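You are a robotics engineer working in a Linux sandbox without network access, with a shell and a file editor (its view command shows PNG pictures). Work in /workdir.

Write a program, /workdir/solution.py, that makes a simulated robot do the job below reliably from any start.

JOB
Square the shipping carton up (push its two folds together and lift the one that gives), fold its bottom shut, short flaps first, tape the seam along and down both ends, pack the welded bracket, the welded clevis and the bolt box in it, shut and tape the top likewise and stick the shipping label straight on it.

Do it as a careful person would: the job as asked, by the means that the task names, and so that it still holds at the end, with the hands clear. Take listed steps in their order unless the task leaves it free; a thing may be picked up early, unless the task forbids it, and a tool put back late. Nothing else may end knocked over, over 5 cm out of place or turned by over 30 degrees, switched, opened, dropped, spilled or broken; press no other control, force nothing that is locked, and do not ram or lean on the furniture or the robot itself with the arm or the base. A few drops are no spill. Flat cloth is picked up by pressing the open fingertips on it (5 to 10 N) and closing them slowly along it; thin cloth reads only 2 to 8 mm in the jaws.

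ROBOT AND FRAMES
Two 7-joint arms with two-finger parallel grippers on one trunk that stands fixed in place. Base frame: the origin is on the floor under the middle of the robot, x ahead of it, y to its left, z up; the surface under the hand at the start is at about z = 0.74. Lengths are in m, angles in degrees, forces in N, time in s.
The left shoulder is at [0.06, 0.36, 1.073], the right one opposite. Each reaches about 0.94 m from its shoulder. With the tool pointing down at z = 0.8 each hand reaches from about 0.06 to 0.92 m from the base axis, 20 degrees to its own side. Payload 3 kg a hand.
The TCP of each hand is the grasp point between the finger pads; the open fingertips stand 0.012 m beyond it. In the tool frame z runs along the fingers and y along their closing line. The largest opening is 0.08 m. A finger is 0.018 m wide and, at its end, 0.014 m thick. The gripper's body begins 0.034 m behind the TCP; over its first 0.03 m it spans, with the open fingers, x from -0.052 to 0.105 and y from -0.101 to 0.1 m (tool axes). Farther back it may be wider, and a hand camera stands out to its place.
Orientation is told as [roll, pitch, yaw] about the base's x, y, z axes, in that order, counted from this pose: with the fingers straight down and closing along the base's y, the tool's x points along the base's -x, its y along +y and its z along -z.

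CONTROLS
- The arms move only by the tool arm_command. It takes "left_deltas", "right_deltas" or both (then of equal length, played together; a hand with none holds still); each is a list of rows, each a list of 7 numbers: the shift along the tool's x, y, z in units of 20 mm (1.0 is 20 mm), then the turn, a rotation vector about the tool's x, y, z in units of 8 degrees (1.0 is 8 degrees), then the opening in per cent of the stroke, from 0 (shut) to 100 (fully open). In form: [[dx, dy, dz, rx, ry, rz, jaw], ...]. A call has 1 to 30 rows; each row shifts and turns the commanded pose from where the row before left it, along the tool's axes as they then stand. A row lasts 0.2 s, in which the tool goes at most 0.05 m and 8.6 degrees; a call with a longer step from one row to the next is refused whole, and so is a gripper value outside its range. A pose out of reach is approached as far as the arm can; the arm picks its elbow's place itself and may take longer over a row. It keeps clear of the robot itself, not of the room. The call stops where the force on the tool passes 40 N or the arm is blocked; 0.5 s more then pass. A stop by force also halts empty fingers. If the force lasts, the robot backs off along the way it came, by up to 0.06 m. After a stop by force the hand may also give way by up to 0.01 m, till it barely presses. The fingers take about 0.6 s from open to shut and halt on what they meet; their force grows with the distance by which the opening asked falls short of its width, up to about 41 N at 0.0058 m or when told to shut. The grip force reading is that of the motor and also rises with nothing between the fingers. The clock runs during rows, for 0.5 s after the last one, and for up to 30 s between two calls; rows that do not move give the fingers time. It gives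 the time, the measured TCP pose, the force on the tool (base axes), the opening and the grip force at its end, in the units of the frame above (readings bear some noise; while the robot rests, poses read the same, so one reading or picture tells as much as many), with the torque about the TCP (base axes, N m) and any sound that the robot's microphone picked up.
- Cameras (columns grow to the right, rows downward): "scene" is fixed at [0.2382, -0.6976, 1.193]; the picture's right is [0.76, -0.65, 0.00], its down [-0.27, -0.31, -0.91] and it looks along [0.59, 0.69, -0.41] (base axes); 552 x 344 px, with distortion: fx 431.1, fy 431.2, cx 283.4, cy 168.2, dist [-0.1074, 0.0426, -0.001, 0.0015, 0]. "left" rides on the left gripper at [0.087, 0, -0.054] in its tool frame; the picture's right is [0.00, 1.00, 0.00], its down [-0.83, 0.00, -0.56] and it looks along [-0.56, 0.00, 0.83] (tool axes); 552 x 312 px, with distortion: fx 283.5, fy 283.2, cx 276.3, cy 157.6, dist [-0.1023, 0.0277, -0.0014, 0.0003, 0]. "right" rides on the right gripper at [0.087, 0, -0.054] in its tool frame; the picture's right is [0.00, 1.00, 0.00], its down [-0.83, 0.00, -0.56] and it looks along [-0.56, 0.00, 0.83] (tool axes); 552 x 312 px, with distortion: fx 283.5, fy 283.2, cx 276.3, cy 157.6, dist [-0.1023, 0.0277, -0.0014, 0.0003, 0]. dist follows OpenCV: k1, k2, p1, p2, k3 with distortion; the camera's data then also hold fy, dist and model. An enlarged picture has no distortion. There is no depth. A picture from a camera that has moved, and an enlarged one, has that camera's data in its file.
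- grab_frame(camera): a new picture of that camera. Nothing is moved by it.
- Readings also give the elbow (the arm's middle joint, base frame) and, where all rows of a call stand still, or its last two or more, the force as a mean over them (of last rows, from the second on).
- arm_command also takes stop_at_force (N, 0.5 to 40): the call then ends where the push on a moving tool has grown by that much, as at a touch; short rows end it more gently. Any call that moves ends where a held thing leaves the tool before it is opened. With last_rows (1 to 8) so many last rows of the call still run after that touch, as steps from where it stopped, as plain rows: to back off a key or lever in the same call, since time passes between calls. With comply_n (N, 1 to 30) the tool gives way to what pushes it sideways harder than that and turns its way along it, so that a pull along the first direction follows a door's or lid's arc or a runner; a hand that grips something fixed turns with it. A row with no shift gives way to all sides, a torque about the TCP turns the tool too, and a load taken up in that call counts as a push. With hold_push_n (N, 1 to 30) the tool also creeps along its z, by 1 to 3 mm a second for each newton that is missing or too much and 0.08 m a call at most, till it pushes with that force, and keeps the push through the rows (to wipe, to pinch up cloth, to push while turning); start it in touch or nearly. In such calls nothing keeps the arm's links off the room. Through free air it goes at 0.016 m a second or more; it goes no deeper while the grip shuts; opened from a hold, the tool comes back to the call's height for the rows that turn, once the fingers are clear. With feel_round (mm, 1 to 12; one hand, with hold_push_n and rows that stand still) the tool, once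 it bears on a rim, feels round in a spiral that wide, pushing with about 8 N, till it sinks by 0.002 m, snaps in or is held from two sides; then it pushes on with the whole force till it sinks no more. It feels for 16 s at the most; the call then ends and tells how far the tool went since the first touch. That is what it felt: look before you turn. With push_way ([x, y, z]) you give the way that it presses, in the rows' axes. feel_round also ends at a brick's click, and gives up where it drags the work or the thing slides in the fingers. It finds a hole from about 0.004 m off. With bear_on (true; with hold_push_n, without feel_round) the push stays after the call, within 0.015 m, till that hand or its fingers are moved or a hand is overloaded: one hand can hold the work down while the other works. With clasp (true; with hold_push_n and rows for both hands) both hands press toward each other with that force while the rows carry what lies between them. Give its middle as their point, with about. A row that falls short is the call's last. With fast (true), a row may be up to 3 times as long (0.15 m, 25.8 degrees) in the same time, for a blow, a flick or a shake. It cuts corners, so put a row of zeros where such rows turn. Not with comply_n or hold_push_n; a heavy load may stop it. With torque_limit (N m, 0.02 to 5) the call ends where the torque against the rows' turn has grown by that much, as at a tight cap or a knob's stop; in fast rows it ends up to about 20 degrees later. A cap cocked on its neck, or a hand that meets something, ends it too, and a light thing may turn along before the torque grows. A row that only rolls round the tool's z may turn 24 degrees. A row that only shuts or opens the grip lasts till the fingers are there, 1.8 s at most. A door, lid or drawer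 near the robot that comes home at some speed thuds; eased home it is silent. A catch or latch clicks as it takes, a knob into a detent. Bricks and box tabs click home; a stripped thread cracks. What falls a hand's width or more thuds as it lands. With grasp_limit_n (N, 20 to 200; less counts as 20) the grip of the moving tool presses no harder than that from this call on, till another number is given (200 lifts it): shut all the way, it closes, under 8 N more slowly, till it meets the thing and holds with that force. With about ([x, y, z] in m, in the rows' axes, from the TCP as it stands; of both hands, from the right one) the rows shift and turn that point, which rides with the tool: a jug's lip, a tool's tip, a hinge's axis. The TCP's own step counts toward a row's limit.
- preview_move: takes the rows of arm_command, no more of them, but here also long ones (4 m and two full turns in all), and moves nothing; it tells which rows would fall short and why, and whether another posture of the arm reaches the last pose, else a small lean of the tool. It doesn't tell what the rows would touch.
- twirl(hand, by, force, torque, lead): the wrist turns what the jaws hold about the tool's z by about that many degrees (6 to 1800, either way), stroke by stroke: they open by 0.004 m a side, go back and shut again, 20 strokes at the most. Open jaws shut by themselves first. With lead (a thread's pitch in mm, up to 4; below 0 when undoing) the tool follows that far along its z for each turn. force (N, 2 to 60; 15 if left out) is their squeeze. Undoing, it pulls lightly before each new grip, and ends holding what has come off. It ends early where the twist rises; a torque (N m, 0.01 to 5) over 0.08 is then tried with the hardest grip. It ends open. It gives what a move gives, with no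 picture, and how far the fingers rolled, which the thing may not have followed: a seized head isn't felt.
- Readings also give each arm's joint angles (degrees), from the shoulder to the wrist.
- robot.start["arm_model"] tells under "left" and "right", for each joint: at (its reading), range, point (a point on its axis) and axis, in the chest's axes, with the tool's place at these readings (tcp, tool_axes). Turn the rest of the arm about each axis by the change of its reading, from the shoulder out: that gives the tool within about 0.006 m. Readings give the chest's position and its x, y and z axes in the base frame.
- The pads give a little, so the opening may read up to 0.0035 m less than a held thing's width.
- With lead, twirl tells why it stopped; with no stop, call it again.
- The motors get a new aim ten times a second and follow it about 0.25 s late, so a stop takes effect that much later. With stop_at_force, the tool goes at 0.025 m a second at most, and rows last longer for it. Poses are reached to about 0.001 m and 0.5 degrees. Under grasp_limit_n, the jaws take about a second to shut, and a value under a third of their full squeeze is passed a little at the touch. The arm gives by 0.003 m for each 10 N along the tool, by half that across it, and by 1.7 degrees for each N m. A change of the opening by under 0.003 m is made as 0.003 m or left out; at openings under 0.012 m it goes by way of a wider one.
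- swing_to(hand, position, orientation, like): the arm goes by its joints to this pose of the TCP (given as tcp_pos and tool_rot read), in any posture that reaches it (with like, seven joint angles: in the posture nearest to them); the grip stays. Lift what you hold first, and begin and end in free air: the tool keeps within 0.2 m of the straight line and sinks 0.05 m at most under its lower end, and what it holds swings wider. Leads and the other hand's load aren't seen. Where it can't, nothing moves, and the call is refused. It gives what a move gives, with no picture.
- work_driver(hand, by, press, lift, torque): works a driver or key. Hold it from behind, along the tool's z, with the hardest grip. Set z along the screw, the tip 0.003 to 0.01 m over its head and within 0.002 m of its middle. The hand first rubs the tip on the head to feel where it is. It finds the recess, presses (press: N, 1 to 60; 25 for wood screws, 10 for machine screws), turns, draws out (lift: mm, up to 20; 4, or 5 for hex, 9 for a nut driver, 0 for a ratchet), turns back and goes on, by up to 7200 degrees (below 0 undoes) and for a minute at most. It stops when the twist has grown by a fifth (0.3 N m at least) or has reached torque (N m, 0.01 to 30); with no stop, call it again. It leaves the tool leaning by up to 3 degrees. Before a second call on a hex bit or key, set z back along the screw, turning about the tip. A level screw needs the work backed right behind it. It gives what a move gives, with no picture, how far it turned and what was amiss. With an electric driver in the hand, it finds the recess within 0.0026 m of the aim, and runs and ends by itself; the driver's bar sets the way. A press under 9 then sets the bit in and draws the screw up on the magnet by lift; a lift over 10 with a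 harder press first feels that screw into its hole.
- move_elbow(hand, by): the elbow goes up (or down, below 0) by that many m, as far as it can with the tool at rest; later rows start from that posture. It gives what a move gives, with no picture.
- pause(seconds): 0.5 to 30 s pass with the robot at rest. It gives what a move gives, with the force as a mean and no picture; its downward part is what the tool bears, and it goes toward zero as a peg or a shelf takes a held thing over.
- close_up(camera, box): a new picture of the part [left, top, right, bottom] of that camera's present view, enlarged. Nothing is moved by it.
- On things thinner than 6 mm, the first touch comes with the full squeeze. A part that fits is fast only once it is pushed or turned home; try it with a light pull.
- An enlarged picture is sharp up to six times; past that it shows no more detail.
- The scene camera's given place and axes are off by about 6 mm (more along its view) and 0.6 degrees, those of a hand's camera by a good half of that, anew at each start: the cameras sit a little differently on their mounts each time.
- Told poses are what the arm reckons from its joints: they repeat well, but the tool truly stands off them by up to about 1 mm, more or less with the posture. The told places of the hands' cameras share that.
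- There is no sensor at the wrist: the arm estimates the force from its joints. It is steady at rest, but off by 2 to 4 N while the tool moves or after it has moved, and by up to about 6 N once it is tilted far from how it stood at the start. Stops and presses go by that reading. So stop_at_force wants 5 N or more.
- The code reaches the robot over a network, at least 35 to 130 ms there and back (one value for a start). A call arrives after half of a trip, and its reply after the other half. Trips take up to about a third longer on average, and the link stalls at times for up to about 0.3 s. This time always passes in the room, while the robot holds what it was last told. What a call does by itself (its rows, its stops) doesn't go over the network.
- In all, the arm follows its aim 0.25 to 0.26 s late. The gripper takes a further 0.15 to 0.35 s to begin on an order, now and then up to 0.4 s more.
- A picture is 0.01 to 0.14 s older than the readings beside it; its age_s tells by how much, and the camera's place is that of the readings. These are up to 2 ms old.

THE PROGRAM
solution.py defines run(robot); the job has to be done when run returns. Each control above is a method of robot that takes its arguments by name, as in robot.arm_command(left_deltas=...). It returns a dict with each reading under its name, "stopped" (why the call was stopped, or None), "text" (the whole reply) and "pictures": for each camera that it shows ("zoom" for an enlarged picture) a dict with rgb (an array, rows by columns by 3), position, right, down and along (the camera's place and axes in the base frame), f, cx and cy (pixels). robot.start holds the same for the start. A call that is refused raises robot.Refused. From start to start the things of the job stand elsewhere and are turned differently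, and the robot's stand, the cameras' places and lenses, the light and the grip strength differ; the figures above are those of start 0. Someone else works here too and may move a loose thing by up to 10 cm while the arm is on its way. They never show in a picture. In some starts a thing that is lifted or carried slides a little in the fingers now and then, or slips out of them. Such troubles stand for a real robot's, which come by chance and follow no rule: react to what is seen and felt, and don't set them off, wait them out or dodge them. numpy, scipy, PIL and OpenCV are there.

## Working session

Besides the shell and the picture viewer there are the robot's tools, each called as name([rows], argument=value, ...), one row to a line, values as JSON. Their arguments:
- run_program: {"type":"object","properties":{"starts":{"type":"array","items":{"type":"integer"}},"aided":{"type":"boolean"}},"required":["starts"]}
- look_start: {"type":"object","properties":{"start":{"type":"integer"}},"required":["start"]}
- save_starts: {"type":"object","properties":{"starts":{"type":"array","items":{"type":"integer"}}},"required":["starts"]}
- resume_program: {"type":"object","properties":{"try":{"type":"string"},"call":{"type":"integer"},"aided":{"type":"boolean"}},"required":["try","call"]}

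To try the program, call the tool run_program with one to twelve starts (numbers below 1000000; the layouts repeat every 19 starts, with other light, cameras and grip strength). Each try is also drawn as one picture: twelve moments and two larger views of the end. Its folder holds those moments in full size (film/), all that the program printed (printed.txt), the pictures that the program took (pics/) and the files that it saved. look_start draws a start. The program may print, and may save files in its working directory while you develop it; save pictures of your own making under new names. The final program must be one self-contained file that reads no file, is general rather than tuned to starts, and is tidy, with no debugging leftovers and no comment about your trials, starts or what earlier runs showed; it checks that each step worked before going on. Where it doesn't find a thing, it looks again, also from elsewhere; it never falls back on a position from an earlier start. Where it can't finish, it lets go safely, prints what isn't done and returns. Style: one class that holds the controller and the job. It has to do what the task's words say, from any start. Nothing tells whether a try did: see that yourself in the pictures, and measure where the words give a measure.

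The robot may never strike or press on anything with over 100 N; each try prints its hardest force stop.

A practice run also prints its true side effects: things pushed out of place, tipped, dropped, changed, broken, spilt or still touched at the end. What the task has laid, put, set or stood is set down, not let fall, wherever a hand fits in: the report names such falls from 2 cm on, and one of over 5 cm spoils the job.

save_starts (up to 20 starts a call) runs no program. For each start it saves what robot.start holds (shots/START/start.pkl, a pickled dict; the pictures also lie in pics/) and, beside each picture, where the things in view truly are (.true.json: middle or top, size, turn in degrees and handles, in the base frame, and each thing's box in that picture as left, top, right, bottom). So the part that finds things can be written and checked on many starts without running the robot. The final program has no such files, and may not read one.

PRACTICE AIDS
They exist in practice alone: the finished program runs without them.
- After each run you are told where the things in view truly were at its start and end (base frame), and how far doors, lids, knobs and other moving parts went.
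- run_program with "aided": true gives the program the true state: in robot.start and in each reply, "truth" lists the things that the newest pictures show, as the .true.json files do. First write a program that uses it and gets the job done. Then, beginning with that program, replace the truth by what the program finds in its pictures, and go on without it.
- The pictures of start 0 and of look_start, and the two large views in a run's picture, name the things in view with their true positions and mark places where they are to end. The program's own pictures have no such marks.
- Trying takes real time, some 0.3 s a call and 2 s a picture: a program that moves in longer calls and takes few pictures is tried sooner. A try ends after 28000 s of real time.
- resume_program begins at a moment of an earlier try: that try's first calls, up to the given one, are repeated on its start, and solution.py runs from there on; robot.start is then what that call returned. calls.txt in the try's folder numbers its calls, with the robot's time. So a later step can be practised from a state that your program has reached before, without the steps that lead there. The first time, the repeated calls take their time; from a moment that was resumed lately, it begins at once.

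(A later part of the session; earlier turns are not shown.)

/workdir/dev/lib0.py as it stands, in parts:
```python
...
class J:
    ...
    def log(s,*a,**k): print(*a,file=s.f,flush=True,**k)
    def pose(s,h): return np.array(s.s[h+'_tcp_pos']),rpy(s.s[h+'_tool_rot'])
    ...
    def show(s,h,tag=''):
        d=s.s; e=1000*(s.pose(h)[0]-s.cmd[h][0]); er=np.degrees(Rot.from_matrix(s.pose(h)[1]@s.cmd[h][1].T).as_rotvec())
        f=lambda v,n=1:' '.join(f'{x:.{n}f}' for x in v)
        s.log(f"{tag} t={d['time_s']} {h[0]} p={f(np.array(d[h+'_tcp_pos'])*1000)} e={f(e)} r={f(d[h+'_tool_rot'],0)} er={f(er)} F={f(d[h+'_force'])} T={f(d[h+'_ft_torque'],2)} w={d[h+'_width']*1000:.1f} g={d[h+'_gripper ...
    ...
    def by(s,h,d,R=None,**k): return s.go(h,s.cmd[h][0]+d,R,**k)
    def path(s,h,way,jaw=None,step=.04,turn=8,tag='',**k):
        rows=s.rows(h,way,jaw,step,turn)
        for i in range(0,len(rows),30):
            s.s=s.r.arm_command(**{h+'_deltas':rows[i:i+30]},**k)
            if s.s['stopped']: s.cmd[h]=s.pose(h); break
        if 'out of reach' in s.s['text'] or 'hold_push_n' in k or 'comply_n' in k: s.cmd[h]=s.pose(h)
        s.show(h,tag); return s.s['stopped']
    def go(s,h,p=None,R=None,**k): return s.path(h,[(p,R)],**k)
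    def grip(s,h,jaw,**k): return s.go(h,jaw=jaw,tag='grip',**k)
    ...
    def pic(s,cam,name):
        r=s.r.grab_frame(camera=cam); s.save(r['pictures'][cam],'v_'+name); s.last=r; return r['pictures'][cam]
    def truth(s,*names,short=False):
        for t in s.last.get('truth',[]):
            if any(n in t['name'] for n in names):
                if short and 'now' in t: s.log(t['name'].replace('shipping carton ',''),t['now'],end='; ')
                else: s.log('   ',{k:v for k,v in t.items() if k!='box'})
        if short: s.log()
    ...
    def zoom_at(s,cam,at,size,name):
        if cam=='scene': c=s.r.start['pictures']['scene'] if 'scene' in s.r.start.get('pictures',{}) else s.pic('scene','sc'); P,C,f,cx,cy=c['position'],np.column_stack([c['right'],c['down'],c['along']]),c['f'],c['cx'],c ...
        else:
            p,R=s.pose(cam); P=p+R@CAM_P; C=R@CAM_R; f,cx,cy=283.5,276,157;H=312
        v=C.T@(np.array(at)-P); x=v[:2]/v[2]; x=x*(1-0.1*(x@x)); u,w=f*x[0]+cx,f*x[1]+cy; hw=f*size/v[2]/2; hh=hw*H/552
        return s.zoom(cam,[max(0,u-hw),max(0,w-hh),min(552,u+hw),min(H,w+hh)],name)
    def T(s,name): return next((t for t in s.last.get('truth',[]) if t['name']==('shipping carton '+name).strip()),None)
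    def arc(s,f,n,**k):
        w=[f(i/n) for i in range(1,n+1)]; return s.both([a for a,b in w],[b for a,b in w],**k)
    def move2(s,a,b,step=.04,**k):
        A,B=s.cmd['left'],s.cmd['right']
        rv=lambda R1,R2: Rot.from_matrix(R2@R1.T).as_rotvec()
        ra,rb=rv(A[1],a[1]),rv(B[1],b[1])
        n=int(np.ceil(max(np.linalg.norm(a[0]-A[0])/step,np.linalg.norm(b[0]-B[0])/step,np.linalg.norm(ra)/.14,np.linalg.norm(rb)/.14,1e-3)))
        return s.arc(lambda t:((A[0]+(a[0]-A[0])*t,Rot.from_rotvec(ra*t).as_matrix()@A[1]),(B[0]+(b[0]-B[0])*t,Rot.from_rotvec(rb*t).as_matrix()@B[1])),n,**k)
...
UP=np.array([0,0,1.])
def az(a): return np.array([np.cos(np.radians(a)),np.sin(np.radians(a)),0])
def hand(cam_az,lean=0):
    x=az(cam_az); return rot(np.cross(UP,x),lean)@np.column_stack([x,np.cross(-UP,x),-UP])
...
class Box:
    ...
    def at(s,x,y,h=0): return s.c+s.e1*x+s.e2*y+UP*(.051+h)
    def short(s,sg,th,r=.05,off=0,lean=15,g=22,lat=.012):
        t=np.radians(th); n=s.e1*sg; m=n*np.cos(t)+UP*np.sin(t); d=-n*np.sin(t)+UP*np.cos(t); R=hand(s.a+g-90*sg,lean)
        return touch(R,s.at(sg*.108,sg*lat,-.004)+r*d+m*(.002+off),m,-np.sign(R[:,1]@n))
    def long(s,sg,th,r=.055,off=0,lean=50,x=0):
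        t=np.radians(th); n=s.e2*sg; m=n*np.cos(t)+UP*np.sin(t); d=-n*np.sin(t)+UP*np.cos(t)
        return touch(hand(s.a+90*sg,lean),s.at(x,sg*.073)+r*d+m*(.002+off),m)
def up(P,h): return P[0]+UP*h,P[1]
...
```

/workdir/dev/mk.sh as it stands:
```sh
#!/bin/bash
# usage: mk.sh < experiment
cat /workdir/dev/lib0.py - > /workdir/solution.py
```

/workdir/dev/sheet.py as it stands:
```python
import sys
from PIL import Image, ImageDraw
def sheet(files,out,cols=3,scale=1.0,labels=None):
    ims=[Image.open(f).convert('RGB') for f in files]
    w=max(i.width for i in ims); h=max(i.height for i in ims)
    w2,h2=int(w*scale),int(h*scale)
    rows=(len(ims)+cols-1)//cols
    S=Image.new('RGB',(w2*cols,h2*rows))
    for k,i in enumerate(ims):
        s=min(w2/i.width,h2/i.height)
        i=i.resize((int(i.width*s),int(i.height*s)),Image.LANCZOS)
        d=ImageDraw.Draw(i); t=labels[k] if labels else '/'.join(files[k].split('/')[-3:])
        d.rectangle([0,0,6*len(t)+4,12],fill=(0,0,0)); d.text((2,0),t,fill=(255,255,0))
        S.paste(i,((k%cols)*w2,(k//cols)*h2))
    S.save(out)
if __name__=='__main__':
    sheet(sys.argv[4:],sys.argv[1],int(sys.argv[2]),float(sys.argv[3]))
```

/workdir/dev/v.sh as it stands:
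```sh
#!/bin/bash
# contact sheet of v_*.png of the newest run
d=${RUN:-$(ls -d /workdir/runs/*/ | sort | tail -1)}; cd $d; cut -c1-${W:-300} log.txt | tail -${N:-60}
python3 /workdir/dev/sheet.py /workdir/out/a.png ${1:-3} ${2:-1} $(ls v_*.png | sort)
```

View /workdir/out/a.png

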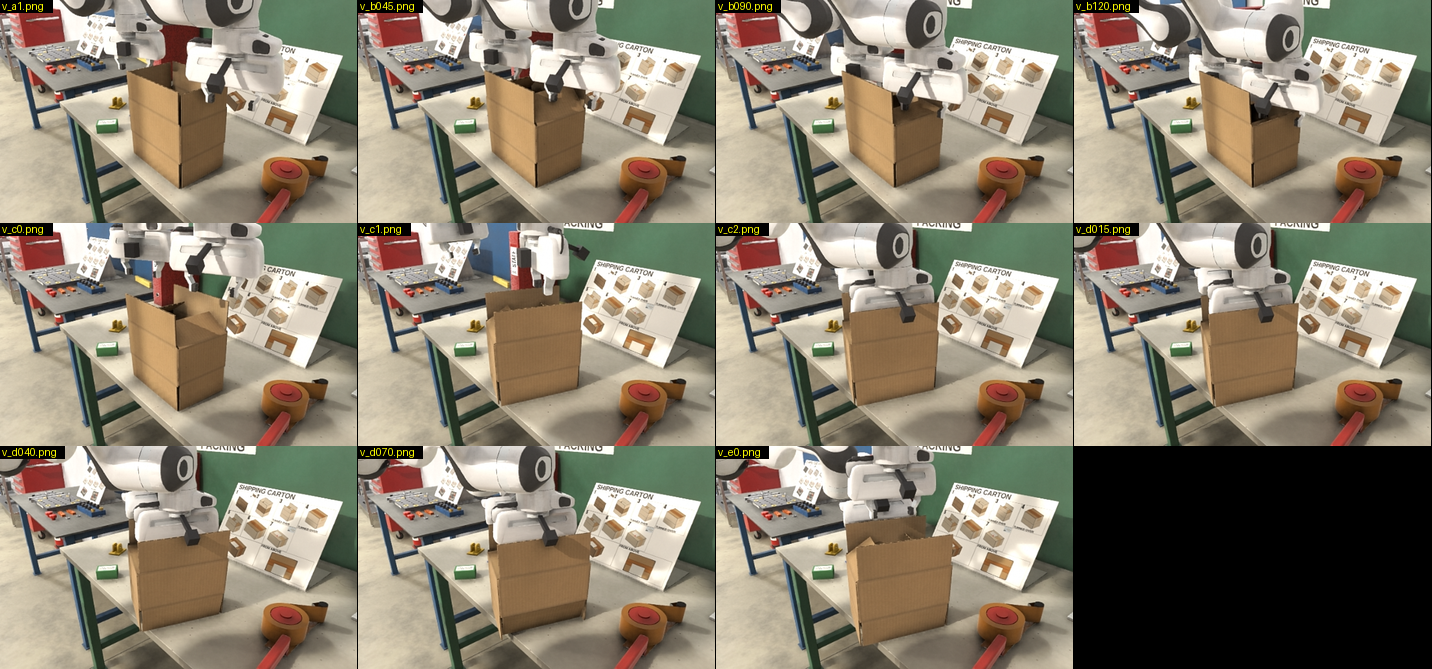

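```bash
cd /workdir; tail -22 runs/027_start0/calls.txt | tr '\n' ';'
cat >> dev/lib0.py <<'E'
def F(j,tag,*n,pic=True):
    j.log(tag,j.s['time_s'],j.s['left_force'],j.s['right_force'],j.s['stopped'] or '','REACH' if 'reach' in j.s['text'] else '',end=' '); j.pic('scene',tag) if pic else setattr(j,'last',j.r.grab_frame(camera='scene')); j.truth(*(n or ['bottom flap']),short=True)
    t=j.T(''); t and j.log('      ',t['centre'],t['yaw'],t.get('tilt'))
    assert not j.s['stopped']
E
```

```text
71 91.4 s arm_command;72 91.5 s grab_frame;73 95.0 s arm_command;74 96.1 s arm_command;75 97.3 s arm_command;76 100.6 s arm_command;77 101.8 s arm_command;78 102.8 s arm_command;79 102.8 s grab_frame;80 106.8 s arm_command;81 107.9 s arm_command;82 110.0 s arm_command;83 110.0 s grab_frame;84 111.2 s arm_command;85 112.7 s arm_command;86 112.8 s grab_frame;87 114.6 s arm_command;88 114.6 s grab_frame;89 116.4 s arm_command;90 116.5 s grab_frame;91 118.2 s arm_command;92 118.3 s grab_frame;
```

```bash
cd /workdir; dev/mk.sh <<'E'
def run(robot):
    j=J(robot); show=j.show; j.show=lambda *a:None
    B=Box([.6471,-.1679],-20,.866); R=hand(B.a-90); j.jaw={'left':100,'right':100}
    j.move2(up(B.long(1,0,off=.06,lean=55),.08),(B.at(0,-.04,.11),R)); j.move2(B.long(1,0,r=.066,off=.015,lean=55),(B.at(0,-.04,.06),R))
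    j.go('right',B.at(0,-.04,.012-.002),step=.008); F(j,'c2')
    j.go('right',B.at(0,-.04,.012-.02),step=.005); F(j,'c3')
    P=lambda t:B.long(1,t,lean=55,r=np.interp(t,[0,50,90],[.066,.048,.048]))
    th0=0; j.go('left',*B.long(1,0,r=.066,off=.002,lean=55))
    for th in(15,30,50):
        j.path('left',[P(t) for t in np.linspace(th0,th,6)[1:]]); th0=th; F(j,'d%03d'%th)
    j.by('right',[0,0,.12],step=.02); F(j,'e0')
    j.move2(P(50),up(B.long(-1,0,off=.06,lean=55),.1)); j.move2(P(50),B.long(-1,0,off=.012,lean=55,r=.066)); j.move2(P(50),B.long(-1,0,off=.002,lean=55,r=.066)); F(j,'e1')
    Q=lambda t:B.long(-1,t,lean=55,r=np.interp(t,[0,50,90],[.066,.048,.048]))
    j.arc(lambda t:(P(50+20*t),Q(50*t)),10); F(j,'f0')
    j.arc(lambda t:(P(70+22*t),Q(50+42*t)),10); F(j,'f1')
    j.arc(lambda t:(up(P(92-50*t),.01*t),up(Q(92-50*t),.01*t)),8); F(j,'f2')
E
```

```text
(no output)
```

resume_program(try="runs/027_start0", call=79, aided=true)

```text
start 0: the program ran to its end; ended at 132 s after 25 calls; force stops 0; side effects: none; picture: runs/028_start0/film.png
truly, at the start (base frame, m): shipping carton middle [0.73, -0.075, 0.742], turned -90.0 degrees; welded bracket middle [0.712, 0.127, 0.759], turned -101.0 degrees; shipping carton inside top [0.685, -0.075, 0.818], turned -90.0 degrees; welded clevis middle [0.706, 0.284, 0.759], turned 32.0 degrees; bolt box middle [0.587, 0.106, 0.756], turned 147.0 degrees; shipping label middle [0.82, 0.14, 0.815], turned -90.0 degrees; shipping carton back bottom flap middle [0.641, -0.225, 0.751], turned to 0.0 degrees (shut 90.0, open 0.0); shipping carton right bottom flap middle [0.645, -0.26, 0.744], turned to -0.0 degrees (shut 90.0, open 0.0); shipping carton back wall middle [0.73, -0.225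, 0.751], turned to 178.0 degrees (shut 90.0, open 0.0); shipping carton right wall middle [0.73, -0.26, 0.744], turned to 2.0 degrees (shut 90.0, open 0.0); shipping carton front bottom flap middle [0.641, -0.075, 0.742], turned to 0.0 degrees (shut 90.0, open 0.0); shipping carton left bottom flap middle [0.645, -0.04, 0.748], turned to 0.0 degrees (shut 90.0, open 0.0); shipping carton back top flap middle [0.819, -0.225, 0.751], turned to 0.0 degrees (shut 90.0, open 0.0); shipping carton right top flap middle [0.815, -0.26, 0.744], turned to -0.0 degrees (shut 90.0, open 0.0); label feeder middle [0.846, 0.14, 0.777], turned -90.0 degrees; shipping carton left wall middle [0.73, -0.04, 0.748], turned to 2.0 degrees (shut 90.0, open 0.0)
truly, at the end (base frame, m): shipping carton middle [0.62, -0.246, 0.866], turned -20.0 degrees; welded clevis middle [0.706, 0.284, 0.759], turned 32.0 degrees; bolt box middle [0.58, 0.118, 0.756], turned 147.0 degrees; shipping carton back bottom flap middle [0.665, -0.127, 0.945], turned to 42.8 degrees (shut 90.0, open 0.0); shipping carton front bottom flap middle [0.629, -0.221, 0.945], turned to 44.2 degrees (shut 90.0, open 0.0); shipping carton left bottom flap middle [0.578, -0.149, 0.915], turned to 86.7 degrees (shut 90.0, open 0.0); shipping carton back wall middle [0.674, -0.102, 0.866], turned to 90.4 degrees (shut 90.0, open 0.0); shipping carton left wall middle [0.542, -0.135, 0.866], turned to 89.6 degrees (shut 90.0, open 0.0); shipping carton front top flap middle [0.62, -0.245, 0.778], turned to 1.3 degrees (shut 90.0, open 0.0); shipping carton left top flap middle [0.542, -0.135, 0.782], turned to 0.0 degrees (shut 90.0, open 0.0); shipping carton right top flap middle [0.752, -0.213, 0.782], turned to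 0.0 degrees (shut 90.0, open 0.0); red tape gun middle [0.744, -0.456, 0.769], turned 10.0 degrees
truly, parts that move: shipping carton back bottom flap turns from 90 (shut) to 0 (open) degrees: 0 at the start, -1.5 to 88.1 on the way, 42.8 at the end; shipping carton right bottom flap turns from 90 (shut) to 0 (open) degrees: -0 at the start, -0 to 116.9 on the way, 86.6 at the end; shipping carton back wall turns from 90 (shut) to 0 (open) degrees: 178 at the start, 89.9 to 178 on the way, 90.4 at the end; shipping carton right wall turns from 90 (shut) to 0 (open) degrees: 2 at the start, 2 to 90.1 on the way, 89.6 at the end; shipping carton front bottom flap turns from 90 (shut) to 0 (open) degrees: 0 at the start, -1.7 to 90 on the way, 44.2 at the end; shipping carton left bottom flap turns from 90 (shut) to 0 (open) degrees: 0 at the start, 0 to 110.8 on the way, 86.7 at the end; shipping carton back top flap turns from 90 (shut) to 0 (open) degrees: 0 at the start, 0 to 1.8 on the way, 0.4 at the end; shipping carton right top flap turns from 90 (shut) to 0 (open) degrees: -0 at the start, -0 to -0 on the way, 0 at the end
```

```bash
cd /workdir; dev/v.sh 4 0.65
```

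```text
c2 109.7 [-5.0, 0.4, 0.6] [-0.6, 0.2, 2.7]   back bottom flap -1.4; front bottom flap -1.0; left bottom flap 89.3; right bottom flap 89.4; 
       [0.618, -0.236, 0.866] -20.0 90
c3 111.3 [-5.0, 0.3, 0.6] [1.2, 0.7, 5.6]   back bottom flap -1.4; front bottom flap -1.0; left bottom flap 104.2; right bottom flap 105.5; 
       [0.618, -0.236, 0.866] -20.0 90
d015 114.1 [-4.2, 5.2, 5.7] [-1.0, -2.4, 5.7]   back bottom flap 14.1; front bottom flap -1.0; left bottom flap 104.4; right bottom flap 105.9; 
       [0.617, -0.237, 0.866] -20.0 90
d030 115.9 [-3.2, 5.4, 6.7] [-1.0, -3.0, 5.7]   back bottom flap 28.2; front bottom flap -1.0; left bottom flap 104.4; right bottom flap 106.0; 
       [0.617, -0.238, 0.866] -20.0 90
d050 117.7 [-4.9, 8.2, 7.7] [-1.7, -4.1, 4.7]   back bottom flap 37.9; front bottom flap -1.0; left bottom flap 104.8; right bottom flap 105.6; 
       [0.615, -0.246, 0.866] -20.0 90
e0 119.8 [-2.5, 2.5, 8.8] [-0.7, -0.2, 0.1]   back bottom flap 35.1; front bottom flap -1.0; right bottom flap 88.4; left bottom flap 81.8; 
       [0.614, -0.25, 0.866] -20.0 90
e1 123.9 [-3.8, 10.7, 9.0] [-1.1, -9.5, 2.4]   back bottom flap 33.5; front bottom flap 6.4; left bottom flap 81.9; right bottom flap 87.9; 
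       [0.616, -0.249, 0.866] -20.0 90
f0 126.7 [-4.1, 8.1, 6.8] [-2.1, -9.6, 4.4]   back bottom flap 61.7; front bottom flap 53.5; left bottom flap 87.7; right bottom flap 88.2; 
       [0.62, -0.246, 0.866] -21.0 90
f1 129.6 [-3.5, 3.7, 8.1] [-1.4, -1.9, 7.2]   back bottom flap 88.1; front bottom flap 90.0; left bottom flap 89.7; right bottom flap 89.7; 
       [0.619, -0.247, 0.866] -20.0 90
f2 132.1 [-4.7, 1.4, 0.2] [0.7, -0.6, 1.2]   back bottom flap 42.8; front bottom flap 44.2; left bottom flap 86.7; right bottom flap 86.6; 
       [0.62, -0.246, 0.866] -20.0 90
```

View /workdir/out/a.png

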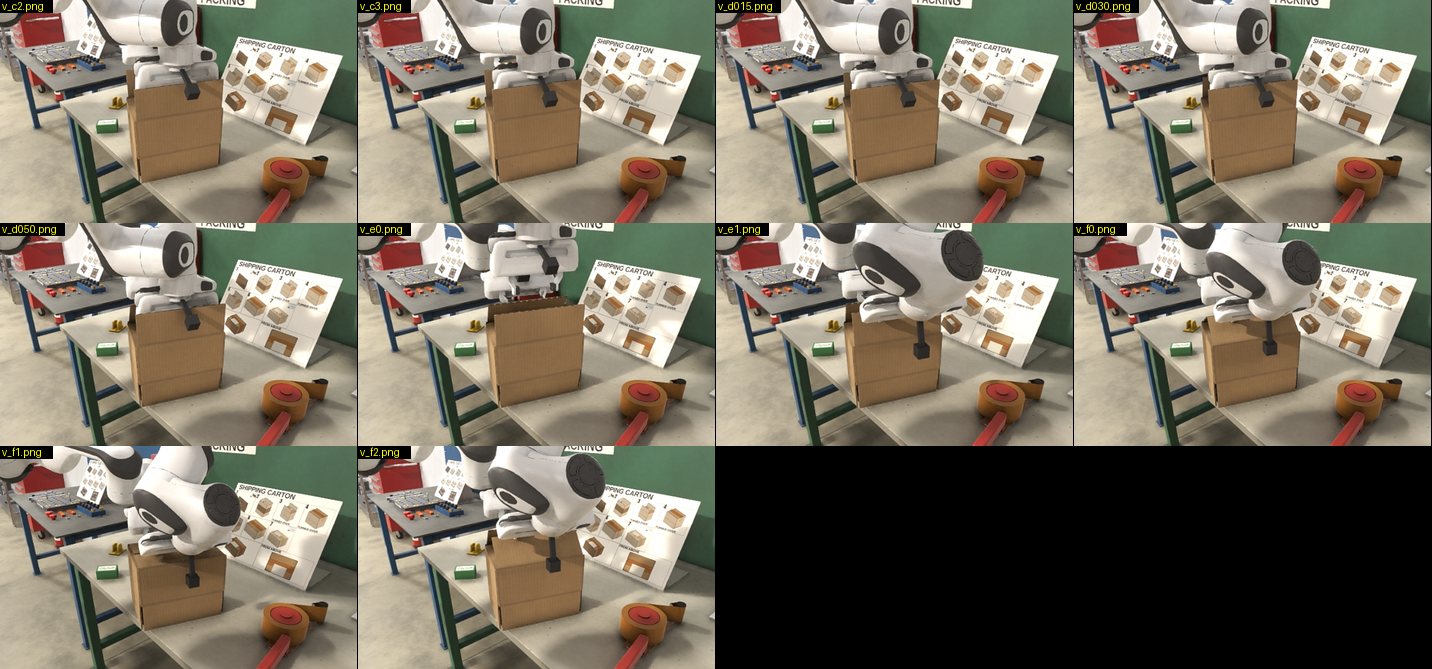

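```bash
cd /workdir
dev/mk.sh <<'E'
def gunpose(B,x,h,gam,y=0):
    g=np.radians(gam); X=np.cos(g)*UP-np.sin(g)*B.e1; R=np.column_stack([X,np.cross(B.e2,X),B.e2])
    return B.at(x,y,h+.002)-R@np.array([-.195,-.0335,0]),R
def run(robot):
    j=J(robot); show=j.show; j.show=lambda *a:None
    B=Box([.645,-.177],-20,.866); j.jaw={'left':80,'right':100}
    L,Rr=j.cmd['left'],j.cmd['right']
    j.move2(up(L,.08),up(Rr,.08))
    u=az(10); v=az(100); G=np.array([.744,-.456,.769]); R=hand(190)
    j.move2((B.at(-.055,0,.11),hand(130,30)),(G+u*.03+[0,0,.13],R))
    j.pic('right','g0'); j.zoom_at('right',G+u*.125-v*.035,.14,'g1')
    g=G-u*.053-v*.017
    j.go('right',g+[0,0,.08]); j.go('right',g,step=.02); j.grip('right',0); show('right','gun')
    j.by('right',[0,0,.2]); show('right','up')
    j.pic('right','g2')
    P=gunpose(B,.17,.06,-15)
    j.go('right',[.7,-.42,1.1],hand(230,0)); j.go('right',*P); show('right','ready'); F(j,'h0'); j.pic('right','h1'); j.pic('left','h2')
    p,R=j.cmd['left']; j.go('left',B.at(-.055,0,.06),step=.02)
    for h in(.03,.017,.014,.011):
        j.go('left',B.at(-.055,0,h),step=.006); F(j,'i%03d'%(100-h*1000),'flap',pic=h<.012)
E
```

```text
(no output)
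```

resume_program(try="runs/028_start0", call=104, aided=true)

```text
start 0: the program ran to its end; ended at 153 s after 23 calls; force stops 0; side effects: dp carton back bottom is still touched; dp carton front bottom is still touched; dp gun is still touched; picture: runs/029_start0/film.png
truly, at the start (base frame, m): shipping carton middle [0.73, -0.075, 0.742], turned -90.0 degrees; welded bracket middle [0.712, 0.127, 0.759], turned -101.0 degrees; shipping carton inside top [0.685, -0.075, 0.818], turned -90.0 degrees; welded clevis middle [0.706, 0.284, 0.759], turned 32.0 degrees; bolt box middle [0.587, 0.106, 0.756], turned 147.0 degrees; shipping label middle [0.82, 0.14, 0.815], turned -90.0 degrees; shipping carton back bottom flap middle [0.641, -0.225, 0.751], turned to 0.0 degrees (shut 90.0, open 0.0); shipping carton right bottom flap middle [0.645, -0.26, 0.744], turned to -0.0 degrees (shut 90.0, open 0.0); shipping carton back wall middle [0.73, -0.225, 0.751], turned to 178.0 degrees (shut 90.0, open 0.0); shipping carton right wall middle [0.73, -0.26, 0.744], turned to 2.0 degrees (shut 90.0, open 0.0); shipping carton front bottom flap middle [0.641, -0.075, 0.742], turned to 0.0 degrees (shut 90.0, open 0.0); shipping carton left bottom flap middle [0.645, -0.04, 0.748], turned to 0.0 degrees (shut 90.0, open 0.0); shipping carton back top flap middle [0.819, -0.225, 0.751], turned to 0.0 degrees (shut 90.0, open 0.0); shipping carton right top flap middle [0.815, -0.26, 0.744], turned to -0.0 degrees (shut 90.0, open 0.0); label feeder middle [0.846, 0.14, 0.777], turned -90.0 degrees; shipping carton left wall middle [0.73, -0.04, 0.748], turned to 2.0 degrees (shut 90.0, open 0.0)
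truly, at the end (base frame, m): shipping carton middle [0.624, -0.226, 0.866], turned -22.0 degrees; welded bracket middle [0.712, 0.127, 0.759], turned -101.0 degrees; shipping carton inside top [0.653, -0.155, 0.911], turned -22.0 degrees; welded clevis middle [0.706, 0.284, 0.759], turned 32.0 degrees; bolt box middle [0.58, 0.118, 0.756], turned 147.0 degrees; shipping label middle [0.82, 0.14, 0.815], turned -90.0 degrees; shipping carton left bottom flap middle [0.585, -0.127, 0.913], turned to 89.4 degrees (shut 90.0, open 0.0); shipping carton front bottom flap middle [0.638, -0.192, 0.928], turned to 73.8 degrees (shut 90.0, open 0.0); red tape gun middle [0.776, -0.35, 1.107], turned 27.0 degrees; shipping carton back bottom flap middle [0.669, -0.12, 0.92], turned to 85.9 degrees (shut 90.0, open 0.0); shipping carton left wall middle [0.55, -0.113, 0.866], turned to 89.6 degrees (shut 90.0, open 0.0); shipping carton right bottom flap middle [0.722, -0.183, 0.913], turned to 89.4 degrees (shut 90.0, open 0.0); shipping carton back wall middle [0.683, -0.084, 0.866], turned to 90.4 degrees (shut 90.0, open 0.0); shipping carton left top flap middle [0.55, -0.113, 0.781], turned to 0.0 degrees (shut 90.0, open 0.0); shipping carton front top flap middle [0.624, -0.226, 0.778], turned to -0.1 degrees (shut 90.0, open 0.0); shipping carton right wall middle [0.757, -0.198, 0.866], turned to 89.6 degrees (shut 90.0, open 0.0)
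truly, parts that move: shipping carton back bottom flap turns from 90 (shut) to 0 (open) degrees: 0 at the start, -1.4 to 88.1 on the way, 85.9 at the end; shipping carton right bottom flap turns from 90 (shut) to 0 (open) degrees: -0 at the start, -0 to 106 on the way, 89.4 at the end; shipping carton back wall turns from 90 (shut) to 0 (open) degrees: 178 at the start, 90.2 to 178 on the way, 90.4 at the end; shipping carton right wall turns from 90 (shut) to 0 (open) degrees: 2 at the start, 2 to 89.8 on the way, 89.6 at the end; shipping carton front bottom flap turns from 90 (shut) to 0 (open) degrees: 0 at the start, -1 to 90 on the way, 73.8 at the end; shipping carton left bottom flap turns from 90 (shut) to 0 (open) degrees: 0 at the start, 0 to 104.8 on the way, 89.4 at the end; shipping carton back top flap turns from 90 (shut) to 0 (open) degrees: 0 at the start, -1.8 to 3.2 on the way, 1.6 at the end; shipping carton right top flap turns from 90 (shut) to 0 (open) degrees: -0 at the start, -0 to -0 on the way, 0 at the end
```

```bash
cd /workdir; dev/v.sh 3 0.9
```

```text
gun t=141.4 r p=694.8 -482.0 769.2 e=0.0 -0.1 0.2 r=0 -0 10 er=0.0 -0.1 0.0 F=-1.3 -0.7 2.8 T=0.39 0.25 0.19 w=22.0 g=41.0 q=-12 43 1 103 -1 34 -20
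up t=142.9 r p=694.7 -481.5 967.5 e=-0.1 0.4 -1.5 r=0 1 10 er=-0.1 0.7 0.0 F=-0.4 -0.2 -4.9 T=0.02 0.45 0.16 w=22.0 g=40.9 q=-12 23 1 102 -1 55 -20
ready t=146.9 r p=736.1 -387.6 1111.4 e=0.0 0.0 0.0 r=22 13 27 er=0.0 0.0 0.0 F=-0.5 0.0 -3.6 T=-0.01 0.38 0.09 w=22.0 g=40.8 q=-9 57 7 22 8 123 -25 right hand out of reach, approached as far as the arm can: row 5 (row 5: the arm is stretched; short by 0.004 m and 2.0 degrees)
h0 146.9 [-1.6, 1.3, -0.3] [-0.5, 0.0, -3.6]  REACH front bottom flap 44.2; back bottom flap 42.8; left bottom flap 86.7; right bottom flap 86.6; 
       [0.62, -0.246, 0.866] -20.0 90
i070 150.3 [-1.9, -0.6, 6.1] [0.4, -0.4, -3.4]   left bottom flap 88.8; front bottom flap 54.0; back bottom flap 76.7; right bottom flap 88.9; left top flap 0.0; front top flap -0.2; right top flap 0.0; 
       [0.624, -0.226, 0.866] -22.0 90
i083 151.6 [-3.1, 0.8, 11.9] [0.4, -0.4, -3.5]   left bottom flap 89.3; front bottom flap 69.0; back bottom flap 83.9; right bottom flap 89.3; left top flap 0.0; front top flap -0.9; right top flap 0.0; 
       [0.625, -0.225, 0.866] -22.0 90
i086 152.4 [-3.0, 1.6, 15.2] [0.4, -0.4, -3.5]   left bottom flap 89.4; front bottom flap 72.6; back bottom flap 85.2; right bottom flap 89.4; left top flap 0.0; front top flap -0.9; 
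       [0.625, -0.225, 0.866] -22.0 90
i089 153.2 [-3.5, 1.8, 18.0] [0.4, -0.4, -3.4]   left bottom flap 89.4; front bottom flap 73.7; back bottom flap 85.9; right bottom flap 89.4; left top flap 0.0; front top flap -0.1; 
       [0.624, -0.226, 0.866] -22.0 90
```

View /workdir/out/a.png

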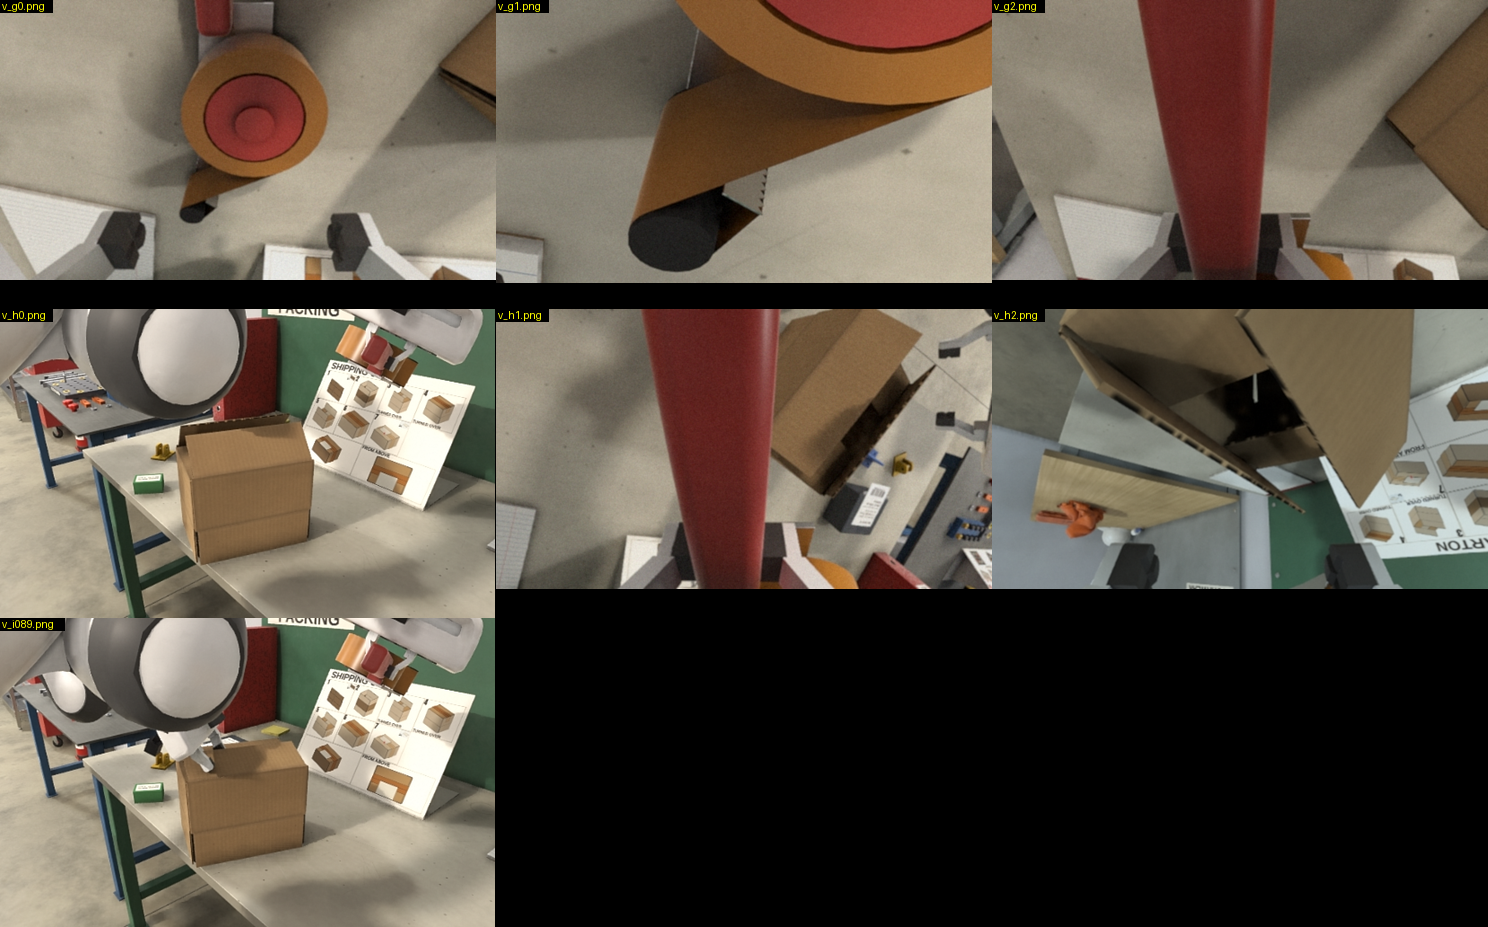

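```bash
cd /workdir; tail -24 runs/029_start0/calls.txt | tr '\n' ';'; cat >> dev/lib0.py <<'E'
def gunpose(B,x,h,gam,y=0):
    g=np.radians(gam); X=np.cos(g)*UP-np.sin(g)*B.e1; R=np.column_stack([X,np.cross(B.e2,X),B.e2])
    return B.at(x,y,h+.002)-R@np.array([-.195,-.0335,0]),R
def jawpath(j,h,way,**k):
    rows=[]
    for p,R,jaw in way: rows+=j.rows(h,[(p,R)],jaw)
    j.s=j.r.arm_command(**{h+'_deltas':rows},**k)
    if j.s['stopped']: j.cmd[h]=j.pose(h)
def hold(B,th,x=-.07,r=.055,off=0,lean=25,cross=60):
    t=np.radians(th); R=hand(B.a+cross+90,lean); y=.073-r*np.sin(t)+.002*np.cos(t); h=r*np.cos(t)+.002*np.sin(t)+off
    half=min(.04,(y+.003)/np.sin(np.radians(cross)))
    return B.at(x,0,h)-R@np.array([.009,0,.012]),R,half/.04*100
E
dev/mk.sh <<'E'
def run(robot):
    j=J(robot); show=j.show; j.show=lambda *a:None
    B=Box([.645,-.177],-20,.866); j.jaw={'left':100,'right':0}
    j.go('right',[.62,-.40,1.03],gunpose(B,0,0,60)[1]); show('right','a'); 
    j.go('right',*gunpose(B,.135,.08,0,-.12)); show('right','b')
    p,R,w=hold(B,43,off=.06); j.go('left',p,R,jaw=w); j.go('left',hold(B,43,off=.008)[0],step=.015); F(j,'a0',pic=False)
    for a,b in((43,65),(65,90)):
        jawpath(j,'left',[hold(B,t) for t in np.linspace(a,b,9)]); F(j,'a%d'%b,pic=False)
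    j.by('left',[0,0,-.005],step=.002); F(j,'b0','flap')
    j.go('right',*gunpose(B,.145,.03,-12)); show('right','c'); j.go('right',*gunpose(B,.14,-.05,-15),step=.02); show('right','d'); F(j,'b1')
    for x in(.126,.123,.120):
        j.go('right',*gunpose(B,x,-.05,-15),step=.004); F(j,'c%03d'%(1000-x*1000),pic=False)
    j.pic('left','d0'); j.zoom_at('scene',B.at(.11,0,-.02),.3,'d1')
    j.go('right',*gunpose(B,.120,-.002,-15),step=.006); F(j,'d2',pic=False); show('right')
    j.path('right',[gunpose(B,.11+.0095*np.cos(t),-.002+.0115*np.sin(t),-15+10*t) for t in np.radians(np.arange(15,91,15))]); F(j,'d3',pic=False); show('right')
    j.go('right',*gunpose(B,.02,.0095,0),step=.008); F(j,'d4'); show('right'); j.pic('left','e0'); j.zoom_at('scene',B.at(.06,0,0),.3,'e1')
E
```

```text
104 132.1 s grab_frame;105 133.3 s arm_command;106 136.6 s arm_command;107 136.7 s grab_frame;108 137.0 s close_up;109 138.5 s arm_command;110 140.0 s arm_command;111 141.4 s arm_command;112 142.9 s arm_command;113 143.0 s grab_frame;114 145.0 s arm_command;115 146.9 s arm_command;116 146.9 s grab_frame;117 147.2 s grab_frame;118 147.4 s grab_frame;119 148.8 s arm_command;120 150.3 s arm_command;121 150.4 s grab_frame;122 151.6 s arm_command;123 151.6 s grab_frame;124 152.4 s arm_command;125 152.4 s grab_frame;126 153.2 s arm_command;127 153.3 s grab_frame;
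```

resume_program(try="runs/029_start0", call=113, aided=true)

```text
start 0: the program ran to its end; ended at 175 s after 32 calls; force stops 0; side effects: dp carton back bottom is still touched; dp carton front bottom is still touched; dp gun is still touched; picture: runs/030_start0/film.png
truly, at the start (base frame, m): shipping carton middle [0.73, -0.075, 0.742], turned -90.0 degrees; welded bracket middle [0.712, 0.127, 0.759], turned -101.0 degrees; shipping carton inside top [0.685, -0.075, 0.818], turned -90.0 degrees; welded clevis middle [0.706, 0.284, 0.759], turned 32.0 degrees; bolt box middle [0.587, 0.106, 0.756], turned 147.0 degrees; shipping label middle [0.82, 0.14, 0.815], turned -90.0 degrees; shipping carton back bottom flap middle [0.641, -0.225, 0.751], turned to 0.0 degrees (shut 90.0, open 0.0); shipping carton right bottom flap middle [0.645, -0.26, 0.744], turned to -0.0 degrees (shut 90.0, open 0.0); shipping carton back wall middle [0.73, -0.225, 0.751], turned to 178.0 degrees (shut 90.0, open 0.0); shipping carton right wall middle [0.73, -0.26, 0.744], turned to 2.0 degrees (shut 90.0, open 0.0); shipping carton front bottom flap middle [0.641, -0.075, 0.742], turned to 0.0 degrees (shut 90.0, open 0.0); shipping carton left bottom flap middle [0.645, -0.04, 0.748], turned to 0.0 degrees (shut 90.0, open 0.0); shipping carton back top flap middle [0.819, -0.225, 0.751], turned to 0.0 degrees (shut 90.0, open 0.0); shipping carton right top flap middle [0.815, -0.26, 0.744], turned to -0.0 degrees (shut 90.0, open 0.0); label feeder middle [0.846, 0.14, 0.777], turned -90.0 degrees; shipping carton left wall middle [0.73, -0.04, 0.748], turned to 2.0 degrees (shut 90.0, open 0.0)
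truly, at the end (base frame, m): shipping carton middle [0.619, -0.246, 0.866], turned -21.0 degrees; shipping carton inside top [0.647, -0.175, 0.911], turned -21.0 degrees; welded clevis middle [0.706, 0.284, 0.759], turned 32.0 degrees; bolt box middle [0.58, 0.118, 0.756], turned 147.0 degrees; shipping label middle [0.82, 0.14, 0.815], turned -90.0 degrees; shipping carton left bottom flap middle [0.577, -0.148, 0.913], turned to 89.7 degrees (shut 90.0, open 0.0); shipping carton front bottom flap middle [0.633, -0.211, 0.917], turned to 89.9 degrees (shut 90.0, open 0.0); red tape gun middle [0.711, -0.202, 1.074], turned 10.0 degrees; shipping carton back bottom flap middle [0.659, -0.138, 0.917], turned to 89.8 degrees (shut 90.0, open 0.0); shipping carton left wall middle [0.541, -0.135, 0.866], turned to 90.3 degrees (shut 90.0, open 0.0); shipping carton back wall middle [0.673, -0.102, 0.866], turned to 89.7 degrees (shut 90.0, open 0.0); shipping carton right bottom flap middle [0.715, -0.201, 0.913], turned to 89.7 degrees (shut 90.0, open 0.0); shipping carton left top flap middle [0.541, -0.135, 0.781], turned to 0.0 degrees (shut 90.0, open 0.0); shipping carton front top flap middle [0.62, -0.246, 0.778], turned to 1.0 degrees (shut 90.0, open 0.0); shipping carton right wall middle [0.751, -0.214, 0.866], turned to 90.3 degrees (shut 90.0, open 0.0); shipping carton right top flap middle [0.751, -0.214, 0.782], turned to 0.0 degrees (shut 90.0, open 0.0)
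truly, parts that move: shipping carton back bottom flap turns from 90 (shut) to 0 (open) degrees: 0 at the start, 0 to 89.8 on the way, 89.8 at the end; shipping carton right bottom flap turns from 90 (shut) to 0 (open) degrees: -0 at the start, -0 to 89.7 on the way, 89.7 at the end; shipping carton back wall turns from 90 (shut) to 0 (open) degrees: 178 at the start, 89.6 to 178 on the way, 89.7 at the end; shipping carton right wall turns from 90 (shut) to 0 (open) degrees: 2 at the start, 2 to 90.4 on the way, 90.3 at the end; shipping carton front bottom flap turns from 90 (shut) to 0 (open) degrees: 0 at the start, 0 to 89.9 on the way, 89.9 at the end; shipping carton left bottom flap turns from 90 (shut) to 0 (open) degrees: 0 at the start, 0 to 89.7 on the way, 89.7 at the end; shipping carton back top flap turns from 90 (shut) to 0 (open) degrees: 0 at the start, 0 to 0 on the way, 0 at the end; shipping carton right top flap turns from 90 (shut) to 0 (open) degrees: -0 at the start, -0 to -0 on the way, 0 at the end
```

```bash
cd /workdir; dev/v.sh 3 0.9
```

```text
a t=146.6 r p=619.7 -400.9 1031.1 e=-0.3 -0.9 1.1 r=91 30 -20 er=0.4 -0.4 -0.2 F=-2.2 -1.8 -1.6 T=0.16 0.54 -0.08 w=22.0 g=40.9 q=-38 20 12 122 83 91 -21
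b t=149.5 r p=759.6 -348.9 1196.4 e=-2.7 -1.5 2.4 r=121 89 11 er=0.1 -0.7 -0.1 F=-1.8 -1.5 -0.8 T=-0.13 0.40 -0.26 w=22.0 g=41.2 q=-29 23 16 94 88 82 63
a0 152.1 [-2.5, 3.2, 1.1] [-2.2, -1.7, -1.6]   left bottom flap 86.7; front bottom flap 44.2; back bottom flap 43.9; 
       [0.62, -0.246, 0.866] -20.0 90
a65 154.5 [-2.7, 0.5, 5.8] [-2.2, -1.9, -1.2]   left bottom flap 88.1; front bottom flap 60.2; back bottom flap 64.1; 
       [0.62, -0.246, 0.866] -20.0 90
a90 157.5 [-0.5, 0.5, 11.1] [-1.7, -1.9, -0.6]   left bottom flap 89.3; front bottom flap 83.1; back bottom flap 83.9; 
       [0.619, -0.246, 0.866] -21.0 90
b0 158.7 [-1.7, 1.3, 12.2] [-1.7, -2.0, -0.6]   left bottom flap 89.6; front bottom flap 88.3; back bottom flap 88.5; left top flap 0.0; front top flap 0.9; right top flap 0.0; 
       [0.619, -0.246, 0.866] -21.0 90
c t=160.5 r p=848.2 -253.1 1136.1 e=-1.9 -1.4 3.3 r=-91 79 159 er=-0.2 -0.8 -0.1 F=-1.6 -1.9 -2.6 T=-0.01 0.23 -0.07 w=22.0 g=41.1 q=-18 40 18 76 87 70 75
d t=162.2 r p=853.5 -254.7 1052.2 e=-0.9 -1.5 3.5 r=-91 76 159 er=0.1 -0.7 -0.1 F=-2.0 -1.6 -1.9 T=-0.04 0.30 0.00 w=22.0 g=40.5 q=-17 48 18 75 87 70 72
b1 162.2 [-1.6, 1.1, 11.1] [-2.0, -1.6, -1.9]   left bottom flap 89.7; front bottom flap 89.3; back bottom flap 89.3; 
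       [0.619, -0.246, 0.866] -21.0 90
c874 163.8 [-0.9, 0.6, 10.3] [-2.2, -2.0, -1.8]   left bottom flap 89.7; front bottom flap 89.3; back bottom flap 89.4; 
       [0.619, -0.246, 0.866] -21.0 90
c877 164.7 [-1.5, 0.8, 10.7] [-0.3, -2.6, -1.7]   left bottom flap 89.7; front bottom flap 89.3; back bottom flap 89.4; 
       [0.619, -0.246, 0.866] -21.0 90
c880 165.5 [-1.3, 1.0, 10.6] [2.4, -2.7, -1.8]   left bottom flap 89.7; front bottom flap 89.3; back bottom flap 89.4; 
       [0.619, -0.246, 0.866] -21.0 90
d2 168.5 [-2.9, 2.0, 10.5] [-0.4, -3.4, -0.8]   left bottom flap 89.7; front bottom flap 89.8; back bottom flap 89.8; right bottom flap 89.7; 
       [0.619, -0.246, 0.866] -21.0 90
 t=168.5 r p=834.7 -247.1 1100.6 e=-0.9 -0.7 3.9 r=-91 76 159 er=0.0 -0.8 -0.0 F=-0.4 -3.4 -0.8 T=-0.26 0.10 -0.23 w=22.0 g=41.1 q=-19 40 19 81 88 70 73
d3 171.1 [-2.9, 1.4, 10.2] [-0.7, -2.4, -2.2]   left bottom flap 89.7; front bottom flap 89.8; back bottom flap 89.8; right bottom flap 89.7; 
       [0.619, -0.246, 0.866] -21.0 90
 t=171.1 r p=776.2 -225.6 1127.1 e=-1.4 -0.3 3.2 r=115 88 5 er=0.4 -0.8 -0.2 F=-0.7 -2.4 -2.2 T=0.02 0.30 -0.03 w=22.0 g=40.6 q=-21 28 22 98 93 70 53 heard: rip
d4 173.9 [-3.0, 1.9, 10.7] [-1.0, -1.8, -0.7]   left bottom flap 89.7; front bottom flap 89.9; back bottom flap 89.8; right bottom flap 89.7; 
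       [0.619, -0.246, 0.866] -21.0 90
 t=173.9 r p=693.2 -195.5 1125.7 e=-2.1 -0.2 2.2 r=111 89 1 er=0.0 -0.9 -0.1 F=-1.0 -1.8 -0.7 T=0.05 0.33 -0.05 w=22.0 g=40.8 q=-23 14 24 116 100 71 47
```

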